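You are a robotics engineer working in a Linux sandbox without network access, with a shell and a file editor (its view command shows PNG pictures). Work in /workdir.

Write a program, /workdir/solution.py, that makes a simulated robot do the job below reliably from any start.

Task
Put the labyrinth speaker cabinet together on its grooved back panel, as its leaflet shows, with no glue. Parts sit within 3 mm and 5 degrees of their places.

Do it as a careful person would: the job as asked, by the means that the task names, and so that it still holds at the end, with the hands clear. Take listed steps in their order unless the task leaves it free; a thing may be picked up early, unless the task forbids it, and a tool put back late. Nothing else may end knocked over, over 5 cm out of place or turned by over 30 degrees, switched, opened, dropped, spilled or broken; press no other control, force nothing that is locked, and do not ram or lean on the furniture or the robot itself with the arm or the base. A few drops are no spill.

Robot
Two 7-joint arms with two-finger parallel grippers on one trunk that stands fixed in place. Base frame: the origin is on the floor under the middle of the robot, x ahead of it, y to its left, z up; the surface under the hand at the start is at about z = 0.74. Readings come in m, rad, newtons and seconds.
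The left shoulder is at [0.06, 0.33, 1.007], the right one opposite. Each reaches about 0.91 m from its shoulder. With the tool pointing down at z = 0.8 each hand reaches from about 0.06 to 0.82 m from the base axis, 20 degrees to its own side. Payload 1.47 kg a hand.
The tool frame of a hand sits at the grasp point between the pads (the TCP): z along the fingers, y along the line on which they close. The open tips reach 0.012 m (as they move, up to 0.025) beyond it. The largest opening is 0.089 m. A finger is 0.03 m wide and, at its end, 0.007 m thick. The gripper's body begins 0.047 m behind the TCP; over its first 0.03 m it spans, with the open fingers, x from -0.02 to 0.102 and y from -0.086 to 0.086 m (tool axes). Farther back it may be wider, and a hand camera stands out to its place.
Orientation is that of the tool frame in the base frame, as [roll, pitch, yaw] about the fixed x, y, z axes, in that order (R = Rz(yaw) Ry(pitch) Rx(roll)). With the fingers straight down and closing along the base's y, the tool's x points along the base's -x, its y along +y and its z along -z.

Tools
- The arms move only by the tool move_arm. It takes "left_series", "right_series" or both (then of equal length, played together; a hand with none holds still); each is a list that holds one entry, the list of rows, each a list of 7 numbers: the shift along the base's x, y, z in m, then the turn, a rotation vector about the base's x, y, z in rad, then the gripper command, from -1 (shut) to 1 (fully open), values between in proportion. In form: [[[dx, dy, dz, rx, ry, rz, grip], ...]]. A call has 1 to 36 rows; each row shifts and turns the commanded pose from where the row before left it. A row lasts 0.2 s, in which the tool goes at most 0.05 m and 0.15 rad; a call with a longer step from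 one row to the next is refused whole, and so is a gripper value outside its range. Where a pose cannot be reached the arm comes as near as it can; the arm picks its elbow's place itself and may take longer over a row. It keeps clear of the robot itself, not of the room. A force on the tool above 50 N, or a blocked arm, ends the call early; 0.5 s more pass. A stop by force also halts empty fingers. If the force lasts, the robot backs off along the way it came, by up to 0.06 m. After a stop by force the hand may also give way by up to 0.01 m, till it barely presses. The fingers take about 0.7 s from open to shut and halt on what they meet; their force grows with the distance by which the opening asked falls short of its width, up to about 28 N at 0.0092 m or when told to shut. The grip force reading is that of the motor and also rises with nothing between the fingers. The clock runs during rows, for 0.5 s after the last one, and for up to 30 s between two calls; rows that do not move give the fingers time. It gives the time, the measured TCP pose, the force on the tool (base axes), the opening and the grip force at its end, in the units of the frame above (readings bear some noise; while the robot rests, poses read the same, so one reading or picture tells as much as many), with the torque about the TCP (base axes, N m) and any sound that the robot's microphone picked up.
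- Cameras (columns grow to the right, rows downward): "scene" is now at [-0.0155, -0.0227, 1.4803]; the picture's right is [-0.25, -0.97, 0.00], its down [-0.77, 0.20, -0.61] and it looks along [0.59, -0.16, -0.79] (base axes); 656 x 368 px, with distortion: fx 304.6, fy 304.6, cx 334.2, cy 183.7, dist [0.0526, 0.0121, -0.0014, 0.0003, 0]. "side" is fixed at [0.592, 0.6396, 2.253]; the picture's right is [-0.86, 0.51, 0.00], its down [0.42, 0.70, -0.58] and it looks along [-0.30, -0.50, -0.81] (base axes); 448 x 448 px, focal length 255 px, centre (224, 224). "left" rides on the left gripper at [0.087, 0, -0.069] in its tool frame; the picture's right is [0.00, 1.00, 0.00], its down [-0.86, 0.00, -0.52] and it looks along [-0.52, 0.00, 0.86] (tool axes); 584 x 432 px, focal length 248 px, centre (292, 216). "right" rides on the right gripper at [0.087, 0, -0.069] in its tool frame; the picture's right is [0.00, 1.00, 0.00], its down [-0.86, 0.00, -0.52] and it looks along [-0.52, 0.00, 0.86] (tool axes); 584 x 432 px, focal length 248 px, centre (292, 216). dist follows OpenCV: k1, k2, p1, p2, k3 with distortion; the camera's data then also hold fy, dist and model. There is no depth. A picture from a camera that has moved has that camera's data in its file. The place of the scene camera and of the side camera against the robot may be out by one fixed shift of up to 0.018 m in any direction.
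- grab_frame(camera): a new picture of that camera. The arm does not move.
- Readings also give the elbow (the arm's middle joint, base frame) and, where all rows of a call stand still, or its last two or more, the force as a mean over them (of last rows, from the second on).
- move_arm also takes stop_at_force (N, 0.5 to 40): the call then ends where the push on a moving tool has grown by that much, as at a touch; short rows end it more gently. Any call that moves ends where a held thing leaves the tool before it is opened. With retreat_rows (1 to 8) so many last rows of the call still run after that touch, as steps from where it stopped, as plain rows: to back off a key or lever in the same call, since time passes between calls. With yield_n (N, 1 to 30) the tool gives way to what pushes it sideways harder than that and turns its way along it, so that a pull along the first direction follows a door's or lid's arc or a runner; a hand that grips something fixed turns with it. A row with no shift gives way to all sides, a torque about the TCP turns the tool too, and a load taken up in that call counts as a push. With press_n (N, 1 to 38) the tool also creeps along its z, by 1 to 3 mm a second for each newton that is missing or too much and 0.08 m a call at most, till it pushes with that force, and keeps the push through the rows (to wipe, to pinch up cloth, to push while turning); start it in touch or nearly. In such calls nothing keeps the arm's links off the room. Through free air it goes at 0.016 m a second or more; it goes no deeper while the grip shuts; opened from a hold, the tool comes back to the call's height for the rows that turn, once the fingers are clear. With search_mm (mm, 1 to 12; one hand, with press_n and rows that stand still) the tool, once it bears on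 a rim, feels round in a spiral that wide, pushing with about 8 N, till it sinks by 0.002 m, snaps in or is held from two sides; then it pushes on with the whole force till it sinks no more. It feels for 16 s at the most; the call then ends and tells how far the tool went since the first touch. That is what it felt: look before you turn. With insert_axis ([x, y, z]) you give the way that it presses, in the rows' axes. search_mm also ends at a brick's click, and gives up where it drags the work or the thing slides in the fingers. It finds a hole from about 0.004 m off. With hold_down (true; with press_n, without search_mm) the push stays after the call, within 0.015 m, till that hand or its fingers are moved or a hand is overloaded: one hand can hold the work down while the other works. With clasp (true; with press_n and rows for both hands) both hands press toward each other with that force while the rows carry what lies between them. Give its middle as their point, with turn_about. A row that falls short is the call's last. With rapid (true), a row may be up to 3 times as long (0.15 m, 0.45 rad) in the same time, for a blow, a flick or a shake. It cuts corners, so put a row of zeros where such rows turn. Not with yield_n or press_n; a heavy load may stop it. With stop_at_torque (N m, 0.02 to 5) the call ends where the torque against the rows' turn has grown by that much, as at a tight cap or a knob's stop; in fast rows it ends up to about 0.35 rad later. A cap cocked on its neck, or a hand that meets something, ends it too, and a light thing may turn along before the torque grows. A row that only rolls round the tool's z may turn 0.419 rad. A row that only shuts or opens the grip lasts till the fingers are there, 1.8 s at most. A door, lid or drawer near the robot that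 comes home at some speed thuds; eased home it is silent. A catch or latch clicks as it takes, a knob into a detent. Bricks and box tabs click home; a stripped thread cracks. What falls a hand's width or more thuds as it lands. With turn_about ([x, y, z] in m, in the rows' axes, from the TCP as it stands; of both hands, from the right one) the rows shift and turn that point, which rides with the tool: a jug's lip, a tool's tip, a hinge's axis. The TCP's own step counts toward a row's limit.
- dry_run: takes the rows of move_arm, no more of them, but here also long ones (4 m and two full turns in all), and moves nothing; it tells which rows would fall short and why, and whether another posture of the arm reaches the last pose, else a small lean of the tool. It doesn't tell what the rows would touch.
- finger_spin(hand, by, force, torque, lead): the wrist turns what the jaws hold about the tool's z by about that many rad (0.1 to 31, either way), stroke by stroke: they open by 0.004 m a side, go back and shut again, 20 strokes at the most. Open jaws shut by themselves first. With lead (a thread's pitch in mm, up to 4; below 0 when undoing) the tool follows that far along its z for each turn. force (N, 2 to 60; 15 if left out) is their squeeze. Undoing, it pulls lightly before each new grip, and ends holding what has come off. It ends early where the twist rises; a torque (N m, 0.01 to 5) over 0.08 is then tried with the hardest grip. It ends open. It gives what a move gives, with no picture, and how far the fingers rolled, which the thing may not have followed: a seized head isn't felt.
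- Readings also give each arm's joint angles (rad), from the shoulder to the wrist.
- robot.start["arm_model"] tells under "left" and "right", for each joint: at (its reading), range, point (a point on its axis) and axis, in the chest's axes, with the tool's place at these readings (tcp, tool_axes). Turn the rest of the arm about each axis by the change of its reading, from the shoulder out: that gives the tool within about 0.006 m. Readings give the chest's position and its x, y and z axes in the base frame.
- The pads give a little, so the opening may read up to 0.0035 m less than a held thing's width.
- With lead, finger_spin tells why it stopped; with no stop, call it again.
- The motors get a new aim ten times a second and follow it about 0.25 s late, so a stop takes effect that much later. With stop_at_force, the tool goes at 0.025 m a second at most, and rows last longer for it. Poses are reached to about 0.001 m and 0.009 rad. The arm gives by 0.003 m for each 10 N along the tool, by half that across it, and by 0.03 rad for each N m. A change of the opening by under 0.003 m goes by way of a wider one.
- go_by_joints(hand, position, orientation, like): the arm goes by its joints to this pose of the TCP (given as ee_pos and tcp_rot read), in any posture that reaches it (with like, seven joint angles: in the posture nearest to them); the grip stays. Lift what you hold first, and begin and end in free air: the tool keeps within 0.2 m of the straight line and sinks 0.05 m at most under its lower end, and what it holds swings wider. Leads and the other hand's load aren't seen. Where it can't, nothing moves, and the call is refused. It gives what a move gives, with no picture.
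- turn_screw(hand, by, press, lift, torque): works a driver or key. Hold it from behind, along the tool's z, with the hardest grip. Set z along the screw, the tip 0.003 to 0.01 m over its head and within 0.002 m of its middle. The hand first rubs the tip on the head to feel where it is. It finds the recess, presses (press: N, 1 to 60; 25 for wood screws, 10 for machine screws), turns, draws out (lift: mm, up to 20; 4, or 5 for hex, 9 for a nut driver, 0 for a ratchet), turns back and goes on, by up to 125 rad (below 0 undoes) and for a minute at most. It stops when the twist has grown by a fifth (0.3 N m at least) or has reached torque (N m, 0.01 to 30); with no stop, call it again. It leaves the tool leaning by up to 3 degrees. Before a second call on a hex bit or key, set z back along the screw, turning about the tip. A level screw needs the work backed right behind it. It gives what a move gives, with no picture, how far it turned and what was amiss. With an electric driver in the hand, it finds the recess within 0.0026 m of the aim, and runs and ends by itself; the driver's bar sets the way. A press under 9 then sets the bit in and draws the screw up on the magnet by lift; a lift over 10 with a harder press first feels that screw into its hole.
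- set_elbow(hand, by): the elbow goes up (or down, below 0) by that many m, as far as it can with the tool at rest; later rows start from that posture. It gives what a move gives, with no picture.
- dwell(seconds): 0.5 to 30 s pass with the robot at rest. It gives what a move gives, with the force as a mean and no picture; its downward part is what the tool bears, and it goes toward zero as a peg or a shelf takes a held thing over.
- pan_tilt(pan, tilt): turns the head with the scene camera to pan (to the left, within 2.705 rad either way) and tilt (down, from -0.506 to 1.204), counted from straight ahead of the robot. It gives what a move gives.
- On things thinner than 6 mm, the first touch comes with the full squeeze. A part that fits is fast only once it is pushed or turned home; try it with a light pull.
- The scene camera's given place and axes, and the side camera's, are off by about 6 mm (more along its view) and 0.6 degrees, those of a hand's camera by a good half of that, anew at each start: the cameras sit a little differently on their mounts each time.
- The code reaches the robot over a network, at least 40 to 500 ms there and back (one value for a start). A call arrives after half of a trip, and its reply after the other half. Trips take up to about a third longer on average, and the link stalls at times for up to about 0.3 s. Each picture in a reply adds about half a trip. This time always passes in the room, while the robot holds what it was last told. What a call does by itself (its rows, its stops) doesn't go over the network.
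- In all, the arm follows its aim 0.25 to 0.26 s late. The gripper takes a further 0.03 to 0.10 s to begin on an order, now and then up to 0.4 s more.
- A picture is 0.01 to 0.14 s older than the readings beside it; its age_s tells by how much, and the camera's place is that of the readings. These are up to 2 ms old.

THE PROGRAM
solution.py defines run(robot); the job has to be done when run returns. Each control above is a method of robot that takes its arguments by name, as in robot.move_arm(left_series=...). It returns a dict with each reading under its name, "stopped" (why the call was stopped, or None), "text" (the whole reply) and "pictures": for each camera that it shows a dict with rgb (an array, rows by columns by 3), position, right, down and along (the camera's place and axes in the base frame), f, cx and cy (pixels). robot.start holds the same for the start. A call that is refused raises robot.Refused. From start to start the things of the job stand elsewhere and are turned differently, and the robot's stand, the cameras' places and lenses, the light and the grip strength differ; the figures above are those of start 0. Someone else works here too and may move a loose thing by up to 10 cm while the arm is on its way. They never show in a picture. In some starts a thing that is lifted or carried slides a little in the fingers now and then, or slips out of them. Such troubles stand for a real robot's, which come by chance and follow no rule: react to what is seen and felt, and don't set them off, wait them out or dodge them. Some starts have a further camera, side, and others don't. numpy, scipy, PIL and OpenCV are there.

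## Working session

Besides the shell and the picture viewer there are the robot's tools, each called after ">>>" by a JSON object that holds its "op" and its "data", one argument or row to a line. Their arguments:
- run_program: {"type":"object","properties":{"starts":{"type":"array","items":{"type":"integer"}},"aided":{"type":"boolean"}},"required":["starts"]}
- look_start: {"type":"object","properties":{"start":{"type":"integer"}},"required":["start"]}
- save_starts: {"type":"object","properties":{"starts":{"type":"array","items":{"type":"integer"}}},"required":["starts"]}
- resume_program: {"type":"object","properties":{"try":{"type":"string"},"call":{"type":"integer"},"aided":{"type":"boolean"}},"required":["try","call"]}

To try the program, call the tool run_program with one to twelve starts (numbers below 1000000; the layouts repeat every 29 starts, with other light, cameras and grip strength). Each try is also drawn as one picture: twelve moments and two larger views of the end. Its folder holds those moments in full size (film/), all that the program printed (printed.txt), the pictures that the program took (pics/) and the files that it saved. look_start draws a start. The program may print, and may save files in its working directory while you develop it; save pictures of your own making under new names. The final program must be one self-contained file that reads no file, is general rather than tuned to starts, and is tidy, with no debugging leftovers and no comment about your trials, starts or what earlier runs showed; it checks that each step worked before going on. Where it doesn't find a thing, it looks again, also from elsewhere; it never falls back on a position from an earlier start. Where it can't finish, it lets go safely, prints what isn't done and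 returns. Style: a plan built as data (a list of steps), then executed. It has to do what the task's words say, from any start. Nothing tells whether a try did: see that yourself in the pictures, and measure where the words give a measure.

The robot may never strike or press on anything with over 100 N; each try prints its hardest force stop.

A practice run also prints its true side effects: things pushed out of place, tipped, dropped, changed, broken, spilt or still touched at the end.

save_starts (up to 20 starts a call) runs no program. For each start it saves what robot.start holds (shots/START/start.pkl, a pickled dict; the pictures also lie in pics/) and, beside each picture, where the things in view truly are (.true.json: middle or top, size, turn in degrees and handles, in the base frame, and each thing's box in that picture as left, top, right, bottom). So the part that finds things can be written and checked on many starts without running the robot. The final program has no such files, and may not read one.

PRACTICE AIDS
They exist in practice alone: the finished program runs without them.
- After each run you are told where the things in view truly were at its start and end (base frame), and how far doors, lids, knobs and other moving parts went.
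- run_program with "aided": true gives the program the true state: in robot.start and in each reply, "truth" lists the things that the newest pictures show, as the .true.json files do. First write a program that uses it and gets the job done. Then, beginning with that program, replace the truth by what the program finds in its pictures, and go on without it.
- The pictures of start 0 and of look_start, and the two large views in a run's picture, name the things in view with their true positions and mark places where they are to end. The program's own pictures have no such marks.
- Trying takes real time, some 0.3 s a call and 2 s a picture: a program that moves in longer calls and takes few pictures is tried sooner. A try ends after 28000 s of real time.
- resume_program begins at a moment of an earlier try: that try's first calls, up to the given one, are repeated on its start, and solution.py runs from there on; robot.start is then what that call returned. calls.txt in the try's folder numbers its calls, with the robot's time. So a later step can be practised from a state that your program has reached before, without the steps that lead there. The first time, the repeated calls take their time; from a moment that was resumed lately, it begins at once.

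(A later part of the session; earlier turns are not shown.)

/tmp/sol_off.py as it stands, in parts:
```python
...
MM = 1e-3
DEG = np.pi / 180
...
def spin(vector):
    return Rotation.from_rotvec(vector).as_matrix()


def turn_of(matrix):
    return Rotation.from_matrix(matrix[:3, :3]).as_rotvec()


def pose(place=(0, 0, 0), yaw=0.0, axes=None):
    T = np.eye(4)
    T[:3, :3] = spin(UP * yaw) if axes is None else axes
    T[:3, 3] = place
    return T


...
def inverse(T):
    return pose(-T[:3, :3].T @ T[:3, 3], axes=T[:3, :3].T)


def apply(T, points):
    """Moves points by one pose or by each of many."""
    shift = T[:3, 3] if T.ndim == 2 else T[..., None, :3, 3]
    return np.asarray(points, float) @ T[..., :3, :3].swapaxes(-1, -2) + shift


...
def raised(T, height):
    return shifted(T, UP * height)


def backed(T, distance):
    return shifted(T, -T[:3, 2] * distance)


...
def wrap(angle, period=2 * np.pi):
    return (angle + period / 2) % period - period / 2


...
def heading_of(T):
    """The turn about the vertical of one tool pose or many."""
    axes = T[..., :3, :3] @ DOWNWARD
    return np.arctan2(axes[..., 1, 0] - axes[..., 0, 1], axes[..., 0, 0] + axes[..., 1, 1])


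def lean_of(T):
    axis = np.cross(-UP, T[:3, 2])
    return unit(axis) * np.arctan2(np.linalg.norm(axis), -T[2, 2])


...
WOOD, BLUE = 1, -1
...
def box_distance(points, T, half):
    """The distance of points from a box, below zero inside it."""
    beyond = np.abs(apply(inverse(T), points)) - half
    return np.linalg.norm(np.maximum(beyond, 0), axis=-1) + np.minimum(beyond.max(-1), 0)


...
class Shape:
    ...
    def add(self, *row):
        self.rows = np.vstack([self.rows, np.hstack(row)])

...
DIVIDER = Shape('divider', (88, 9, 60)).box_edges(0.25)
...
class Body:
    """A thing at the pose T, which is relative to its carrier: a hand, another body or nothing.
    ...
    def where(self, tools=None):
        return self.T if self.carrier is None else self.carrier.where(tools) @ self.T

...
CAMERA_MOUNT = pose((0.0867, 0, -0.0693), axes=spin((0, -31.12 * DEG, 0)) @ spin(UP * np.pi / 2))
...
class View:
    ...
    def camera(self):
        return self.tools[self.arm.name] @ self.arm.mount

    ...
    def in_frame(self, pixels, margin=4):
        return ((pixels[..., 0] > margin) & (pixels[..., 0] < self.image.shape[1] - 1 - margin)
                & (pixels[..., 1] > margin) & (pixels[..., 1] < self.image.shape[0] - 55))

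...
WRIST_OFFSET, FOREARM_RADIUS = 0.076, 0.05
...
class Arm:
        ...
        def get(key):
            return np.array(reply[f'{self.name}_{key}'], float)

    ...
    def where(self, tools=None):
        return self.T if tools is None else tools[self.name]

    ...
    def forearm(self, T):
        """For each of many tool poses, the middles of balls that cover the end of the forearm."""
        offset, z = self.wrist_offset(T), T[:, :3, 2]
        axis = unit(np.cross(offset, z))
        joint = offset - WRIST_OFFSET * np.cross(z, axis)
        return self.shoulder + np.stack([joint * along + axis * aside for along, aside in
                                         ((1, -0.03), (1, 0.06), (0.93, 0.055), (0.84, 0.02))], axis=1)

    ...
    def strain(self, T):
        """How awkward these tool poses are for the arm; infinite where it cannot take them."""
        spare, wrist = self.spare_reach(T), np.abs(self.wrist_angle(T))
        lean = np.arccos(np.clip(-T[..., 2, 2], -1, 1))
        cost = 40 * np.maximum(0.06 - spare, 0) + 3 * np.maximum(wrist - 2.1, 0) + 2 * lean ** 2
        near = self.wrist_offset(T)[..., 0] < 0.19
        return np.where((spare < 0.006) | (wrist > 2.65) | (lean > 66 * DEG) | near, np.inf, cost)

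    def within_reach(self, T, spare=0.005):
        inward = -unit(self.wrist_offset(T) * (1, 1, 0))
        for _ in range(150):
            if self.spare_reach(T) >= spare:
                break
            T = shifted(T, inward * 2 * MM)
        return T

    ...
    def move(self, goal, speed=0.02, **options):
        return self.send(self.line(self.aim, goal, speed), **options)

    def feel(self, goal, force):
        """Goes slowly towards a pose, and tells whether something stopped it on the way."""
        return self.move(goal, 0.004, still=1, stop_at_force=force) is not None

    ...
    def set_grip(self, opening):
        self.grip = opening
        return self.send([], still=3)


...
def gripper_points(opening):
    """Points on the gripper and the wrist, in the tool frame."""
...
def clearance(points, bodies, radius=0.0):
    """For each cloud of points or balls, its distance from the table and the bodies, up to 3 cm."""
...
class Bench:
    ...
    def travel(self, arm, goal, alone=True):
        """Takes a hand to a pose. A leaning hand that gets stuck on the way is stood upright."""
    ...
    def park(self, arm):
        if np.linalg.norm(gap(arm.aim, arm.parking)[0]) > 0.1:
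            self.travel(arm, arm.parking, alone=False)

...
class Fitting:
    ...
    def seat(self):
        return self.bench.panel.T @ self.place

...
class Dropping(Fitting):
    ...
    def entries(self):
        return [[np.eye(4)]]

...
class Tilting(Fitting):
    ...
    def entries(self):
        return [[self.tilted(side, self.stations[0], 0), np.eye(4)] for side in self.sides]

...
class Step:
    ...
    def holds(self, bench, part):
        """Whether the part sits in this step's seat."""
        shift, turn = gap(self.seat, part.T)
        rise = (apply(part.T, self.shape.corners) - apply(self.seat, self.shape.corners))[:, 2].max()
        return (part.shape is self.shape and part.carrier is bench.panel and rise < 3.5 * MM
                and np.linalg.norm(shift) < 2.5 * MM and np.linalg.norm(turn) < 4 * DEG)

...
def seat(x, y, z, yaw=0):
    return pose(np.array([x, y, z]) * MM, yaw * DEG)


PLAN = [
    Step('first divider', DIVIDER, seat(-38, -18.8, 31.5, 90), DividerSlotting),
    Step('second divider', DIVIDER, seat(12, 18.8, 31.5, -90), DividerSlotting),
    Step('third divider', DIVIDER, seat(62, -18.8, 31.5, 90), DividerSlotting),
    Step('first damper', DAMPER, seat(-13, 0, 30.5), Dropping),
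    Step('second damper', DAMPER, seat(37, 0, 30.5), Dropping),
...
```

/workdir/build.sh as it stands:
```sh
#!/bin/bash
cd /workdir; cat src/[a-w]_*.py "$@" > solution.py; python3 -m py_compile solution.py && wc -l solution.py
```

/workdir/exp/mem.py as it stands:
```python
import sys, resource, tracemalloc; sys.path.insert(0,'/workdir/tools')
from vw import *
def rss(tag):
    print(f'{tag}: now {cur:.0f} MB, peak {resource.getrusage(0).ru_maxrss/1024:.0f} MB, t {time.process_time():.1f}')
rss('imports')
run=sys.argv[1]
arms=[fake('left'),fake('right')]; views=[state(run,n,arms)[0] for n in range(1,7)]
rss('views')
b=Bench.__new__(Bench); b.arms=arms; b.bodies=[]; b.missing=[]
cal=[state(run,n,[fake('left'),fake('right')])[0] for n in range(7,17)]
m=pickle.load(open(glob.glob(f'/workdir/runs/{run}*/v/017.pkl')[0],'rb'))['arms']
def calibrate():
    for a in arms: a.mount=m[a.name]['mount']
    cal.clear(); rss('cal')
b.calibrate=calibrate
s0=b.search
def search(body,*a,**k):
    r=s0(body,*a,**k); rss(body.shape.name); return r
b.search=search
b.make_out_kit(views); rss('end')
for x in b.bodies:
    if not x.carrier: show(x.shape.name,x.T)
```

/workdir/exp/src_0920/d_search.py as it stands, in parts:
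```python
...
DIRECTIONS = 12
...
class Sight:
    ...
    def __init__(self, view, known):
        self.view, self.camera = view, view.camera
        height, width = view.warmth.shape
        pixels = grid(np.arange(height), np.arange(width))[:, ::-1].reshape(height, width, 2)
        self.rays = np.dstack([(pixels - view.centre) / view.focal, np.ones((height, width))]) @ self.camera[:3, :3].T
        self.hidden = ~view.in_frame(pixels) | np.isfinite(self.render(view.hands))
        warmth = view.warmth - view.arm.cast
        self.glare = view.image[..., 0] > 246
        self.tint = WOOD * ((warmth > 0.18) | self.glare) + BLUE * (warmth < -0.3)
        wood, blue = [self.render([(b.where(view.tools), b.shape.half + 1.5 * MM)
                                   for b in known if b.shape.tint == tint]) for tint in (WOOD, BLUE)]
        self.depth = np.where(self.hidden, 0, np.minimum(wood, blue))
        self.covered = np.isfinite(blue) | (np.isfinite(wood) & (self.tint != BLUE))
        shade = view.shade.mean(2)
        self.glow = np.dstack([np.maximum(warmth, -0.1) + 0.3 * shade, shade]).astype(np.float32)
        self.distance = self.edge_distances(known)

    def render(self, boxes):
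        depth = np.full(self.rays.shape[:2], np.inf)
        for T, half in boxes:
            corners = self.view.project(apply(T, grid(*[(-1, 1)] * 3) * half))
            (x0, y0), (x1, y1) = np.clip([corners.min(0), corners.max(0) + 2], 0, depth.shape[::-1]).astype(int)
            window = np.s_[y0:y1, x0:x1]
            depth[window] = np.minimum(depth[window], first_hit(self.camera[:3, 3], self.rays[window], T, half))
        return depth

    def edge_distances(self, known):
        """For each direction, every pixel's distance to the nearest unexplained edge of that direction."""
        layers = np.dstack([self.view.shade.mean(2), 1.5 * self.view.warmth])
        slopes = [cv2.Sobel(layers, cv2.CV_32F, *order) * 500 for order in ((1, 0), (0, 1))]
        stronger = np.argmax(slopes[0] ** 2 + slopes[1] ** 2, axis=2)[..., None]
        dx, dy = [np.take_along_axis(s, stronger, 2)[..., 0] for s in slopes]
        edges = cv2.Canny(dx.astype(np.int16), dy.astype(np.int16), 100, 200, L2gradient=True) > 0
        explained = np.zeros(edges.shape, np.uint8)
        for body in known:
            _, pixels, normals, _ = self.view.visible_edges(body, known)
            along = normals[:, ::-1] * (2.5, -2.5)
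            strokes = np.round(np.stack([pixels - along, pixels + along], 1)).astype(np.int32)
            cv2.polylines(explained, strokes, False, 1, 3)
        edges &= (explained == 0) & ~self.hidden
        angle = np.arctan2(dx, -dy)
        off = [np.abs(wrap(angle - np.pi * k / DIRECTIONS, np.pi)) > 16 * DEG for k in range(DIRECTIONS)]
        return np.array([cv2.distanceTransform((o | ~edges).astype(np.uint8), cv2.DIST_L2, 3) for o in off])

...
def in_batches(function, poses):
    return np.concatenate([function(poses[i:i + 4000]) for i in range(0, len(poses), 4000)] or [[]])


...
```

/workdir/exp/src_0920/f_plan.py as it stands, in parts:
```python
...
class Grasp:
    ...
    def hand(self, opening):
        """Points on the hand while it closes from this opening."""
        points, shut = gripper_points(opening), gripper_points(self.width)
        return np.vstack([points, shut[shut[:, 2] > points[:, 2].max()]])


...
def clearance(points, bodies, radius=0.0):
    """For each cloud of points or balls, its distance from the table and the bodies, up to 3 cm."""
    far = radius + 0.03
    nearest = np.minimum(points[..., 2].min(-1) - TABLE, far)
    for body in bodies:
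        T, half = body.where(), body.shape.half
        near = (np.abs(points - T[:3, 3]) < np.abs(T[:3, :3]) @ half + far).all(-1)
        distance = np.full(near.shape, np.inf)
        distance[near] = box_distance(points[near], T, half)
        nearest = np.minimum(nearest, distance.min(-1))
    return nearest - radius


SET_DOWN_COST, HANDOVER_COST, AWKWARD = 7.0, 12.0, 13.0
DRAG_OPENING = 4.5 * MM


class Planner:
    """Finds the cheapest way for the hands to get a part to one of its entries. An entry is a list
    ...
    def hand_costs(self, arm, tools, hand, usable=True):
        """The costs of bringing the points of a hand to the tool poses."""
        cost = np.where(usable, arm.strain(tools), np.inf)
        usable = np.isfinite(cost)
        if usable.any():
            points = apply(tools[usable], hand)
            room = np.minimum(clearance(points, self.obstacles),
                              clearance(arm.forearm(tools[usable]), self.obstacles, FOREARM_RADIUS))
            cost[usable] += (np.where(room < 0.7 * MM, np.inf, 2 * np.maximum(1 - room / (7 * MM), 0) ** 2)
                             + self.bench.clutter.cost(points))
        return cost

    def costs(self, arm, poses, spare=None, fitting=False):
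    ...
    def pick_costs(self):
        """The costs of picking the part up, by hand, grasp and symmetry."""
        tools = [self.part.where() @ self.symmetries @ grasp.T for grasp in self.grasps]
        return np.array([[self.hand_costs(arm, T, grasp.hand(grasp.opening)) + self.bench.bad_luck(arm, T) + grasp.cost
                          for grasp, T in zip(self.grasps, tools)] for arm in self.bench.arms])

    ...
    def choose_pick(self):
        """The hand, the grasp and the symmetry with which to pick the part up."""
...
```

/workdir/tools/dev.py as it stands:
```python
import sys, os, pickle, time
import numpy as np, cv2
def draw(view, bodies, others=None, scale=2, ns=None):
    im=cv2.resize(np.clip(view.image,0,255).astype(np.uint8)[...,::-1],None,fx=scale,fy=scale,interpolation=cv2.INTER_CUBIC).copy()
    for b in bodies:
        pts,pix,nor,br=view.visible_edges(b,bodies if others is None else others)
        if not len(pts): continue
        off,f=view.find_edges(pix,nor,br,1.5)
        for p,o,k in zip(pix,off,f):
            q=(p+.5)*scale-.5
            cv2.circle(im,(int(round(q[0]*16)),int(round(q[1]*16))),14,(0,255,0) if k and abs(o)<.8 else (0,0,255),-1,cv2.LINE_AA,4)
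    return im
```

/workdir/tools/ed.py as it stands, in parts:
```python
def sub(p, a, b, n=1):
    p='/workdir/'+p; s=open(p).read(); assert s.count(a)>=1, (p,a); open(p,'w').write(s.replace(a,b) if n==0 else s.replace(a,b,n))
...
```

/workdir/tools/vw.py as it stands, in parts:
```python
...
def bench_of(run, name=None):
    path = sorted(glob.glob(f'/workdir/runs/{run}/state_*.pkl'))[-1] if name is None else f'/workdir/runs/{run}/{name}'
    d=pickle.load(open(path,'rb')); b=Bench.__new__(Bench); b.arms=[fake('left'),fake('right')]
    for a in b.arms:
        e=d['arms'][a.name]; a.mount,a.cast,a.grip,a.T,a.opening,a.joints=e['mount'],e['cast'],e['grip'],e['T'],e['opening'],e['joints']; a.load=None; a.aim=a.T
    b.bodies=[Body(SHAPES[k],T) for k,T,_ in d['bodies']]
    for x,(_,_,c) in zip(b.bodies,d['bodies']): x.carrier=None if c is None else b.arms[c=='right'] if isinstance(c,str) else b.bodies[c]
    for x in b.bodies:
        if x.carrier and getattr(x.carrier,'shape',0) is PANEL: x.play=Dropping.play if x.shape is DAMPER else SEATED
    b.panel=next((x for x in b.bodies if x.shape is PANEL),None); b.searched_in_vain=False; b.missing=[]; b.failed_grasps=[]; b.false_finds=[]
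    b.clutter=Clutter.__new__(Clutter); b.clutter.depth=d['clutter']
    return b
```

```bash
cd /workdir && cat > exp/k1.py <<'E'


def run(robot):
    np.set_printoptions(suppress=True, precision=4, linewidth=200)
    b = Bench(robot); arm = b.arms[0]
    D = [Body(DIVIDER, pose((x, y, 0.779), -20 * DEG)) for x, y in ((0.43, -0.113), (0.4825, -0.079), (0.465, -0.019))]
    for d in (0, 0.012, 0.03, 0.05, 0.072):
        T = backed(arm.T, d); P = apply(T, gripper_points(0.056))
        dist = box_distance(P, D[1].T, DIVIDER.half)
        print(d, 'hand', dist.min().round(4), gripper_points(0.056)[dist.argmin()], 'forearm', clearance(arm.forearm(T[None]), D, FOREARM_RADIUS))
    def see(tag):
        r = robot.grab_frame(camera='scene')
        ts = r.get('truth'); ts = ts.get('things', []) if isinstance(ts, dict) else ts
        print(tag, arm.T[:3, 3], arm.force, [(np.array(t['centre']), t.get('tilt')) for t in ts if 'divider' in t['name']])
    arm.grip = arm.opening
    arm.aim = raised(arm.aim, -0.0012)
    arm.set_grip(0.056); arm.feel(backed(arm.aim, 0.012), 8); arm.move(arm.within_reach(backed(arm.aim, 0.06))); see('b72')
    b.bodies = D
    b.park(arm); see('parked')
    r = b.arms[1]
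    C = np.stack([[0.5006, -0.8657, 0.0016], [-0.7408, -0.4275, 0.5182], [-0.4478, -0.2606, -0.8552]], 1)
    T = pose((0.7354, -0.014, 0.9196), axes=spin(turn_of(C))) @ inverse(CAMERA_MOUNT)
    r.grip = 0.062
    b.travel(r, T); see('right')
E
./build.sh exp/k1.py
```

```text
2313 solution.py
```

>>> {"op": "resume_program", "data": {
  "try": "049_start339",
  "call": 246,
  "aided": true
}}

```text
start 339: the program ran to its end; ended at 461 s after 10 calls; force stops 0; side effects: none; picture: runs/053_start339/film.png
truly, at the start (base frame, m): grooved back panel middle [0.469, -0.06, 0.747], turned -110.0 degrees; long wall middle [0.748, 0.196, 0.778], turned -77.0 degrees; long wall middle [0.709, 0.187, 0.778], turned -77.0 degrees; short wall middle [0.67, 0.177, 0.778], turned -77.0 degrees; short wall middle [0.631, 0.168, 0.778], turned -77.0 degrees; walnut divider middle [0.592, 0.159, 0.778], turned -77.0 degrees; walnut divider middle [0.553, 0.15, 0.778], turned -77.0 degrees; walnut divider middle [0.514, 0.141, 0.778], turned -77.0 degrees; foam damper middle [0.685, 0.002, 0.763], turned 75.0 degrees; foam damper middle [0.7, -0.09, 0.763], turned 111.0 degrees; short dowel middle [0.699, -0.235, 0.764], turned -75.0 degrees; bamboo baffle middle [0.514, -0.358, 0.774], turned -68.0 degrees; yellow capacitor middle [0.36, -0.705, 0.75], turned -6.0 degrees; blue terminal pack middle [0.48, -0.705, 0.75], turned -3.0 degrees; black coil middle [0.33, -0.79, 0.75], turned -90.0 degrees; green resistor pack middle [0.435, -0.785, 0.749], turned 6.0 degrees
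truly, at the end (base frame, m): grooved back panel middle [0.466, -0.061, 0.747], turned -111.0 degrees; long wall middle [0.748, 0.196, 0.778], turned -77.0 degrees; long wall middle [0.709, 0.187, 0.778], turned -77.0 degrees; short wall middle [0.67, 0.177, 0.778], turned -77.0 degrees; short wall middle [0.631, 0.168, 0.778], turned -77.0 degrees; walnut divider middle [0.427, -0.112, 0.779], turned -21.0 degrees; walnut divider middle [0.462, -0.088, 0.794], turned -29.0 degrees; walnut divider middle [0.462, -0.019, 0.779], turned -21.0 degrees; foam damper middle [0.471, -0.049, 0.778], turned 70.0 degrees; foam damper middle [0.66, -0.059, 0.763], turned -150.0 degrees; short dowel middle [0.699, -0.235, 0.764], turned -75.0 degrees; short dowel middle [0.709, -0.27, 0.764], turned -75.0 degrees; short dowel middle [0.718, -0.305, 0.764], turned -75.0 degrees; bamboo baffle middle [0.514, -0.358, 0.774], turned -68.0 degrees; panel rack middle [0.631, 0.168, 0.75], turned -77.0 degrees; dowel block middle [0.714, -0.287, 0.75], turned -75.0 degrees
0 hand 0.0035 [-0.048  -0.052  -0.1383] forearm [0.0063]
0.012 hand 0.0007 [-0.048  -0.052  -0.1067] forearm [0.0126]
0.03 hand 0.0024 [-0.048  -0.052  -0.1067] forearm [0.0235]
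0.05 hand -0.0035 [-0.048 -0.052 -0.075] forearm [0.03]
0.072 hand 0.0017 [-0.023 -0.052 -0.061] forearm [0.03]
b72 [ 0.5932 -0.0984  0.8026] [0.02 0.31 0.65] [(array([ 0.427, -0.112,  0.779]), 0), (array([ 0.46 , -0.088,  0.794]), 33), (array([ 0.462, -0.019,  0.779]), 0)]
parked [0.5005 0.6018 1.0279] [ 0.25  0.34 -0.01] [(array([ 0.427, -0.112,  0.779]), 0), (array([ 0.462, -0.088,  0.794]), 31), (array([ 0.462, -0.019,  0.779]), 0)]
right [0.5004 0.6016 1.0279] [0.01 0.11 0.03] [(array([ 0.427, -0.112,  0.779]), 0), (array([ 0.462, -0.088,  0.794]), 31), (array([ 0.462, -0.019,  0.779]), 0)]
```

```bash
cd /workdir && python - <<'E'
import glob,cv2,numpy as np
rows=[]
for run,(a,b) in {'048_start324':(65,76),'049_start331':(62,73),'049_start328':(55,66)}.items():
    fs=sorted(glob.glob(f'runs/{run}/pics/*.png'),key=lambda f:int(f.split('/')[-1].split('_')[0]))[4:]
    print(run,len(fs)); ims=[]
    for i in range(a,b+1):
        im=cv2.resize(cv2.imread(fs[i-1]),(266,197),interpolation=cv2.INTER_AREA); cv2.putText(im,f'{run[-3:]} {i}',(3,16),0,.5,(0,255,255),1); ims.append(im)
    rows+=[np.hstack(ims[:6]),np.hstack(ims[6:])]
cv2.imwrite('view/m0.png',np.vstack(rows))
E
```

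```text
048_start324 98
049_start331 95
049_start328 90
```

View /workdir/view/m0.png

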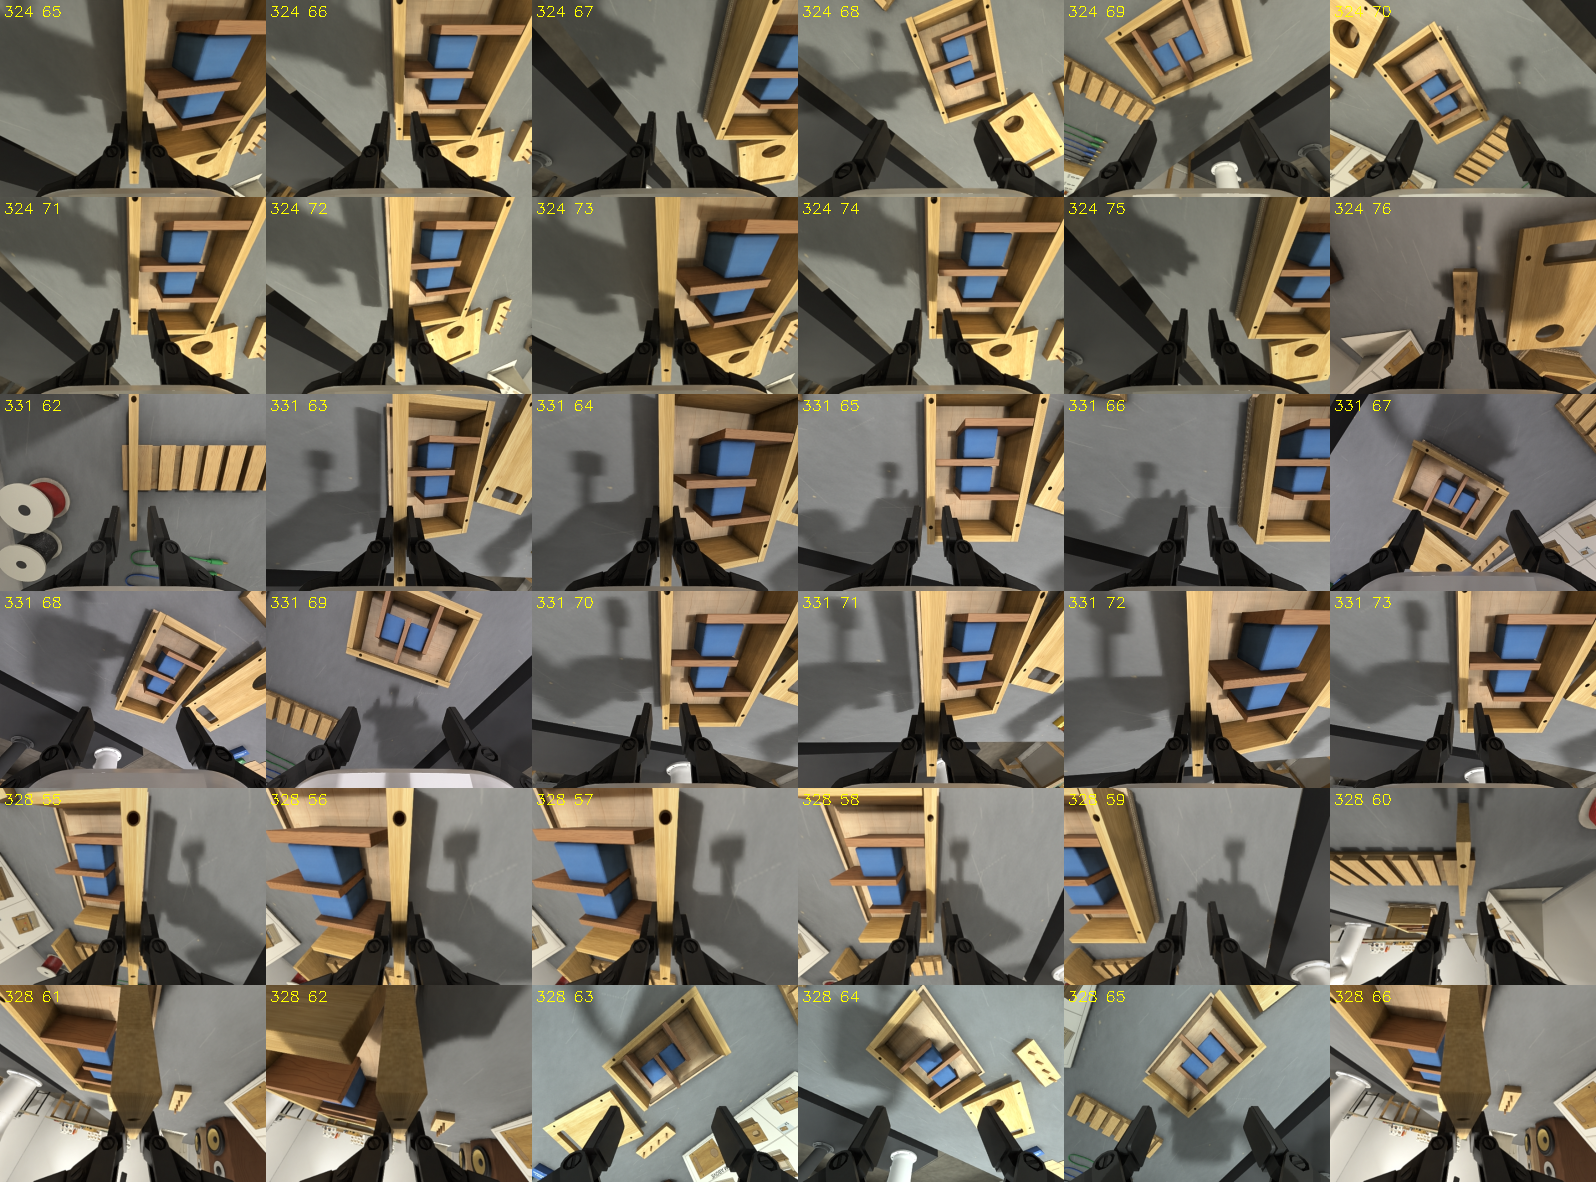

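```bash
cd /workdir && python - <<'E'
import sys; sys.path.insert(0,'tools')
from ed import *
sub('src/f_plan.py','''        """The costs of bringing the points of a hand to the tool poses."""
        cost = np.where(usable, arm.strain(tools), np.inf)
        usable = np.isfinite(cost)
        if usable.any():
            points = apply(tools[usable], hand)
            room = np.minimum(clearance(points, self.obstacles),
                              clearance(arm.forearm(tools[usable]), self.obstacles, FOREARM_RADIUS))
            cost[usable] += (np.where(room < 0.7 * MM, np.inf, 2 * np.maximum(1 - room / (7 * MM), 0) ** 2)
                             + self.bench.clutter.cost(points))
        return cost
''','''        """The costs of bringing the points of a hand to the tool poses. All that lies
        behind the fingers is known only roughly, and is given a wider berth."""
        cost = np.where(usable, arm.strain(tools), np.inf)
        usable, behind = np.isfinite(cost), hand[:, 2] < -0.07
        if usable.any():
            points = apply(tools[usable], hand)
            rear = np.minimum(clearance(points[:, behind], self.obstacles),
                              clearance(arm.forearm(tools[usable]), self.obstacles, FOREARM_RADIUS))
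            cost[usable] += (crowding(clearance(points[:, ~behind], self.obstacles), 7 * MM, 2)
                             + crowding(rear, 22 * MM, 10) + self.bench.clutter.cost(points))
        return cost
''')
sub('src/f_plan.py','''    return nearest - radius

''','''    return nearest - radius


def crowding(room, ample, most):
    """The cost of having less than ample room."""
    return np.where(room < 0.7 * MM, np.inf, most * np.maximum(1 - room / ample, 0) ** 2)

''')
sub('src/d_search.py','poses[i:i + 4000]) for i in range(0, len(poses), 4000)','poses[i:i + 1000]) for i in range(0, len(poses), 1000)')
sub('src/d_search.py','''        self.rays = np.dstack([(pixels - view.centre) / view.focal, np.ones((height, width))]) @ self.camera[:3, :3].T
        self.hidden = ~view.in_frame(pixels) | np.isfinite(self.render(view.hands))''','''        rays = np.dstack([(pixels - view.centre) / view.focal, np.ones((height, width))]) @ self.camera[:3, :3].T
        self.hidden = ~view.in_frame(pixels) | np.isfinite(self.render(rays, view.hands))''')
sub('src/d_search.py','''        self.tint = WOOD * ((warmth > 0.18) | self.glare) + BLUE * (warmth < -0.3)
        wood, blue = [self.render([(b.where(view.tools), b.shape.half + 1.5 * MM)
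                                   for b in known if b.shape.tint == tint]) for tint in (WOOD, BLUE)]''','''        self.tint = np.int8(WOOD * ((warmth > 0.18) | self.glare) + BLUE * (warmth < -0.3))
        wood, blue = [self.render(rays, [(b.where(view.tools), b.shape.half + 1.5 * MM)
                                         for b in known if b.shape.tint == tint]) for tint in (WOOD, BLUE)]''')
sub('src/d_search.py','''    def render(self, boxes):
        depth = np.full(self.rays.shape[:2], np.inf)''','''    def render(self, rays, boxes):
        depth = np.full(rays.shape[:2], np.inf, np.float32)''')
sub('src/d_search.py','self.rays[window]','rays[window]')
sub('src/d_search.py','''        return np.array([cv2.distanceTransform((o | ~edges).astype(np.uint8), cv2.DIST_L2, 3) for o in off])''','''        return np.float16([cv2.distanceTransform((o | ~edges).astype(np.uint8), cv2.DIST_L2, 3).clip(0, 1e3) for o in off])''')
E
grep -n "\.rays" src/*.py; python exp/mem.py 047_start303
cat > exp/cmp.py <<'E'
import sys, resource; sys.path.insert(0,'/workdir/tools')
from vw import *
new=Planner.hand_costs
def old(self, arm, tools, hand, usable=True):
    cost = np.where(usable, arm.strain(tools), np.inf); usable = np.isfinite(cost)
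    if usable.any():
        points = apply(tools[usable], hand)
        room = np.minimum(clearance(points, self.obstacles), clearance(arm.forearm(tools[usable]), self.obstacles, FOREARM_RADIUS))
        cost[usable] += (np.where(room < 0.7 * MM, np.inf, 2 * np.maximum(1 - room / (7 * MM), 0) ** 2) + self.bench.clutter.cost(points))
    return cost
for run in sys.argv[1:]:
    seen=set()
    for f in sorted(glob.glob(f'/workdir/runs/{run}/state_*.pkl')):
        k=int(f.split('_')[-1][:-4])
        if k in seen: continue
        seen.add(k); b=bench_of(run,f.split('/')[-1]); b.hemmed_in=[]; step=PLAN[k]
        if any(isinstance(x.carrier,Arm) for x in b.bodies): continue
        loose=[x for x in b.bodies if x.shape is step.shape and not any(s.holds(b,x) for s in PLAN)]
        part=min(loose,key=lambda x:x.where()[0,3]); F=step.fitting(b,part,step); out=[]
        for fn in (old,new):
            Planner.hand_costs=fn
            P=Planner(b,part,[[F.seat()@T for T in e] for e in F.entries()])
            try: arm,g,s=P.choose_pick()
            except Trouble as t: out.append((str(t),)); continue
            i=P.grasps.index(g); T=part.where()@s@g.T
            out.append((arm.name,i,round(np.linalg.norm(lean_of(T))/DEG),round(heading_of(T)/DEG),round(float(P.pick_costs()[int(arm.name=='right'),i].min()+P.value[arm][i]),1),'direct' if P.direct[arm][i].min()<=P.value[arm][i] else 'regrasp'))
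        if out[0][:4]!=out[1][:4] or abs(out[0][4]-out[1][4])>1: print(run,step.name,*out,flush=True)
E
ls runs/*/state_*_13.pkl | cut -d/ -f2 | uniq | tr '\n' ' '
```

```text
imports: now 81 MB, peak 81 MB, t 0.7
views: now 127 MB, peak 127 MB, t 0.8
back panel: now 278 MB, peak 339 MB, t 7.7
cal: now 278 MB, peak 339 MB, t 7.8
baffle: now 278 MB, peak 339 MB, t 12.7
rack: now 278 MB, peak 339 MB, t 25.0
dowel block: now 278 MB, peak 339 MB, t 28.8
damper: now 278 MB, peak 339 MB, t 30.4
damper: now 278 MB, peak 339 MB, t 31.8
end: now 278 MB, peak 339 MB, t 32.7
back panel [ 501.1 -148.5  747.5] [  0.    -0.   -52.57]
baffle [ 542.66 -472.42  774.  ] [ -0.    -0.   -76.44]
baffle rest [ 541.49 -467.55  754.  ] [ -0.    -0.   -76.44]
rack [590.22 144.28 750.  ] [  0.    -0.   -79.74]
dowel block [ 725.95 -296.94  750.  ] [  0.    -0.   -83.99]
damper [704.3  -56.94 763.  ] [ -0.     0.   154.16]
damper [775.11 163.18 763.  ] [ 0.   -0.   -4.33]
018_start0 019_start0 020_start0 021_start29 021_start32 021_start33 021_start34 021_start36 023_start29 029_start39 030_start46 030_start47 030_start48 031_start51 031_start52 034_start33 035_start54 035_start55 035_start56 035_start57 035_start58 035_start70 035_start75 040_start220 040_start224 040_start228 040_start230 041_start214 043_start303 046_start210 047_start303 047_start304 047_start305 047_start306 047_start308 047_start309 047_start312 047_start313 
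```

```bash
cd /workdir && awk 'length>120{print FILENAME": "FNR}' src/*.py; (timeout 550 python exp/cmp.py 047_start303 047_start304 047_start305 047_start306 047_start308 047_start309 047_start312 047_start313 035_start54 035_start55 035_start56 > /tmp/c1.txt 2>&1 &  timeout 550 python exp/cmp.py 035_start57 035_start58 035_start70 035_start75 040_start220 040_start224 040_start228 040_start230 041_start214 030_start46 030_start47 030_start48 029_start39 034_start33 > /tmp/c2.txt 2>&1; wait); cat /tmp/c1.txt /tmp/c2.txt | cut -c1-170 | head -60
```

```text
src/d_search.py: 55
Traceback (most recent call last):
  File "/workdir/exp/cmp.py", line 16, in <module>
    seen.add(k); b=bench_of(run,f.split('/')[-1]); b.hemmed_in=[]; step=PLAN[k]
                                                                        ~~~~^^^
IndexError: list index out of range
035_start57 first long wall ('left', 8, 30, -89, 3.3, 'direct') ('left', 9, 30, 91, 3.3, 'direct')
035_start57 second long wall ('left', 38, 30, -89, 4.2, 'direct') ('left', 39, 30, 91, 4.2, 'direct')
Traceback (most recent call last):
  File "/workdir/exp/cmp.py", line 16, in <module>
    seen.add(k); b=bench_of(run,f.split('/')[-1]); b.hemmed_in=[]; step=PLAN[k]
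                                                                        ~~~~^^^
IndexError: list index out of range
```

```bash
cd /workdir && python - <<'E'
import sys; sys.path.insert(0,'tools')
from ed import *
sub('src/d_search.py','''        off = [np.abs(wrap(angle - np.pi * k / DIRECTIONS, np.pi)) > 16 * DEG for k in range(DIRECTIONS)]
        return np.float16([cv2.distanceTransform((o | ~edges).astype(np.uint8), cv2.DIST_L2, 3).clip(0, 1e3) for o in off])''','''        blanks = [(np.abs(wrap(angle - np.pi * k / DIRECTIONS, np.pi)) > 16 * DEG) | ~edges for k in range(DIRECTIONS)]
        return np.float16([cv2.distanceTransform(np.uint8(blank), cv2.DIST_L2, 3).clip(0, 1e3) for blank in blanks])''')
sub('exp/cmp.py','if k in seen: continue','if k in seen or k>13: continue')
E
awk 'length>120{print FILENAME": "FNR}' src/*.py; (timeout 550 python exp/cmp.py 047_start304 047_start305 047_start306 047_start308 047_start309 047_start312 047_start313 035_start54 035_start55 035_start56 > /tmp/c1.txt 2>&1 &  timeout 550 python exp/cmp.py 035_start58 035_start70 035_start75 040_start220 040_start224 040_start228 040_start230 041_start214 030_start46 030_start47 030_start48 029_start39 034_start33 > /tmp/c2.txt 2>&1; wait); cat /tmp/c1.txt /tmp/c2.txt | cut -c1-170 | head -60
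```

```text
035_start54 second damper ('left', 38, 30, 158, 9.9, 'regrasp') ('left', 38, 30, 158, 12.7, 'regrasp')
035_start56 fourth dowel ('right', 3, 12, -34, 0.8, 'direct') ('right', 2, 12, -124, 0.8, 'direct')
040_start228 second damper ('left', 38, 30, 157, 9.9, 'regrasp') ('left', 38, 30, 157, 12.7, 'regrasp')
040_start230 fourth dowel ('right', 3, 12, -34, 0.7, 'direct') ('right', 2, 12, -124, 0.8, 'direct')
Traceback (most recent call last):
  File "/workdir/exp/cmp.py", line 27, in <module>
    if out[0][:4]!=out[1][:4] or abs(out[0][4]-out[1][4])>1: print(run,step.name,*out,flush=True)
                                     ~~~~~~^^^
IndexError: tuple index out of range
```

```bash
cd /workdir && ./build.sh exp/trace.py && ls exp/resume.txt 2>&1
```

```text
2498 solution.py
ls: cannot access 'exp/resume.txt': No such file or directory
```

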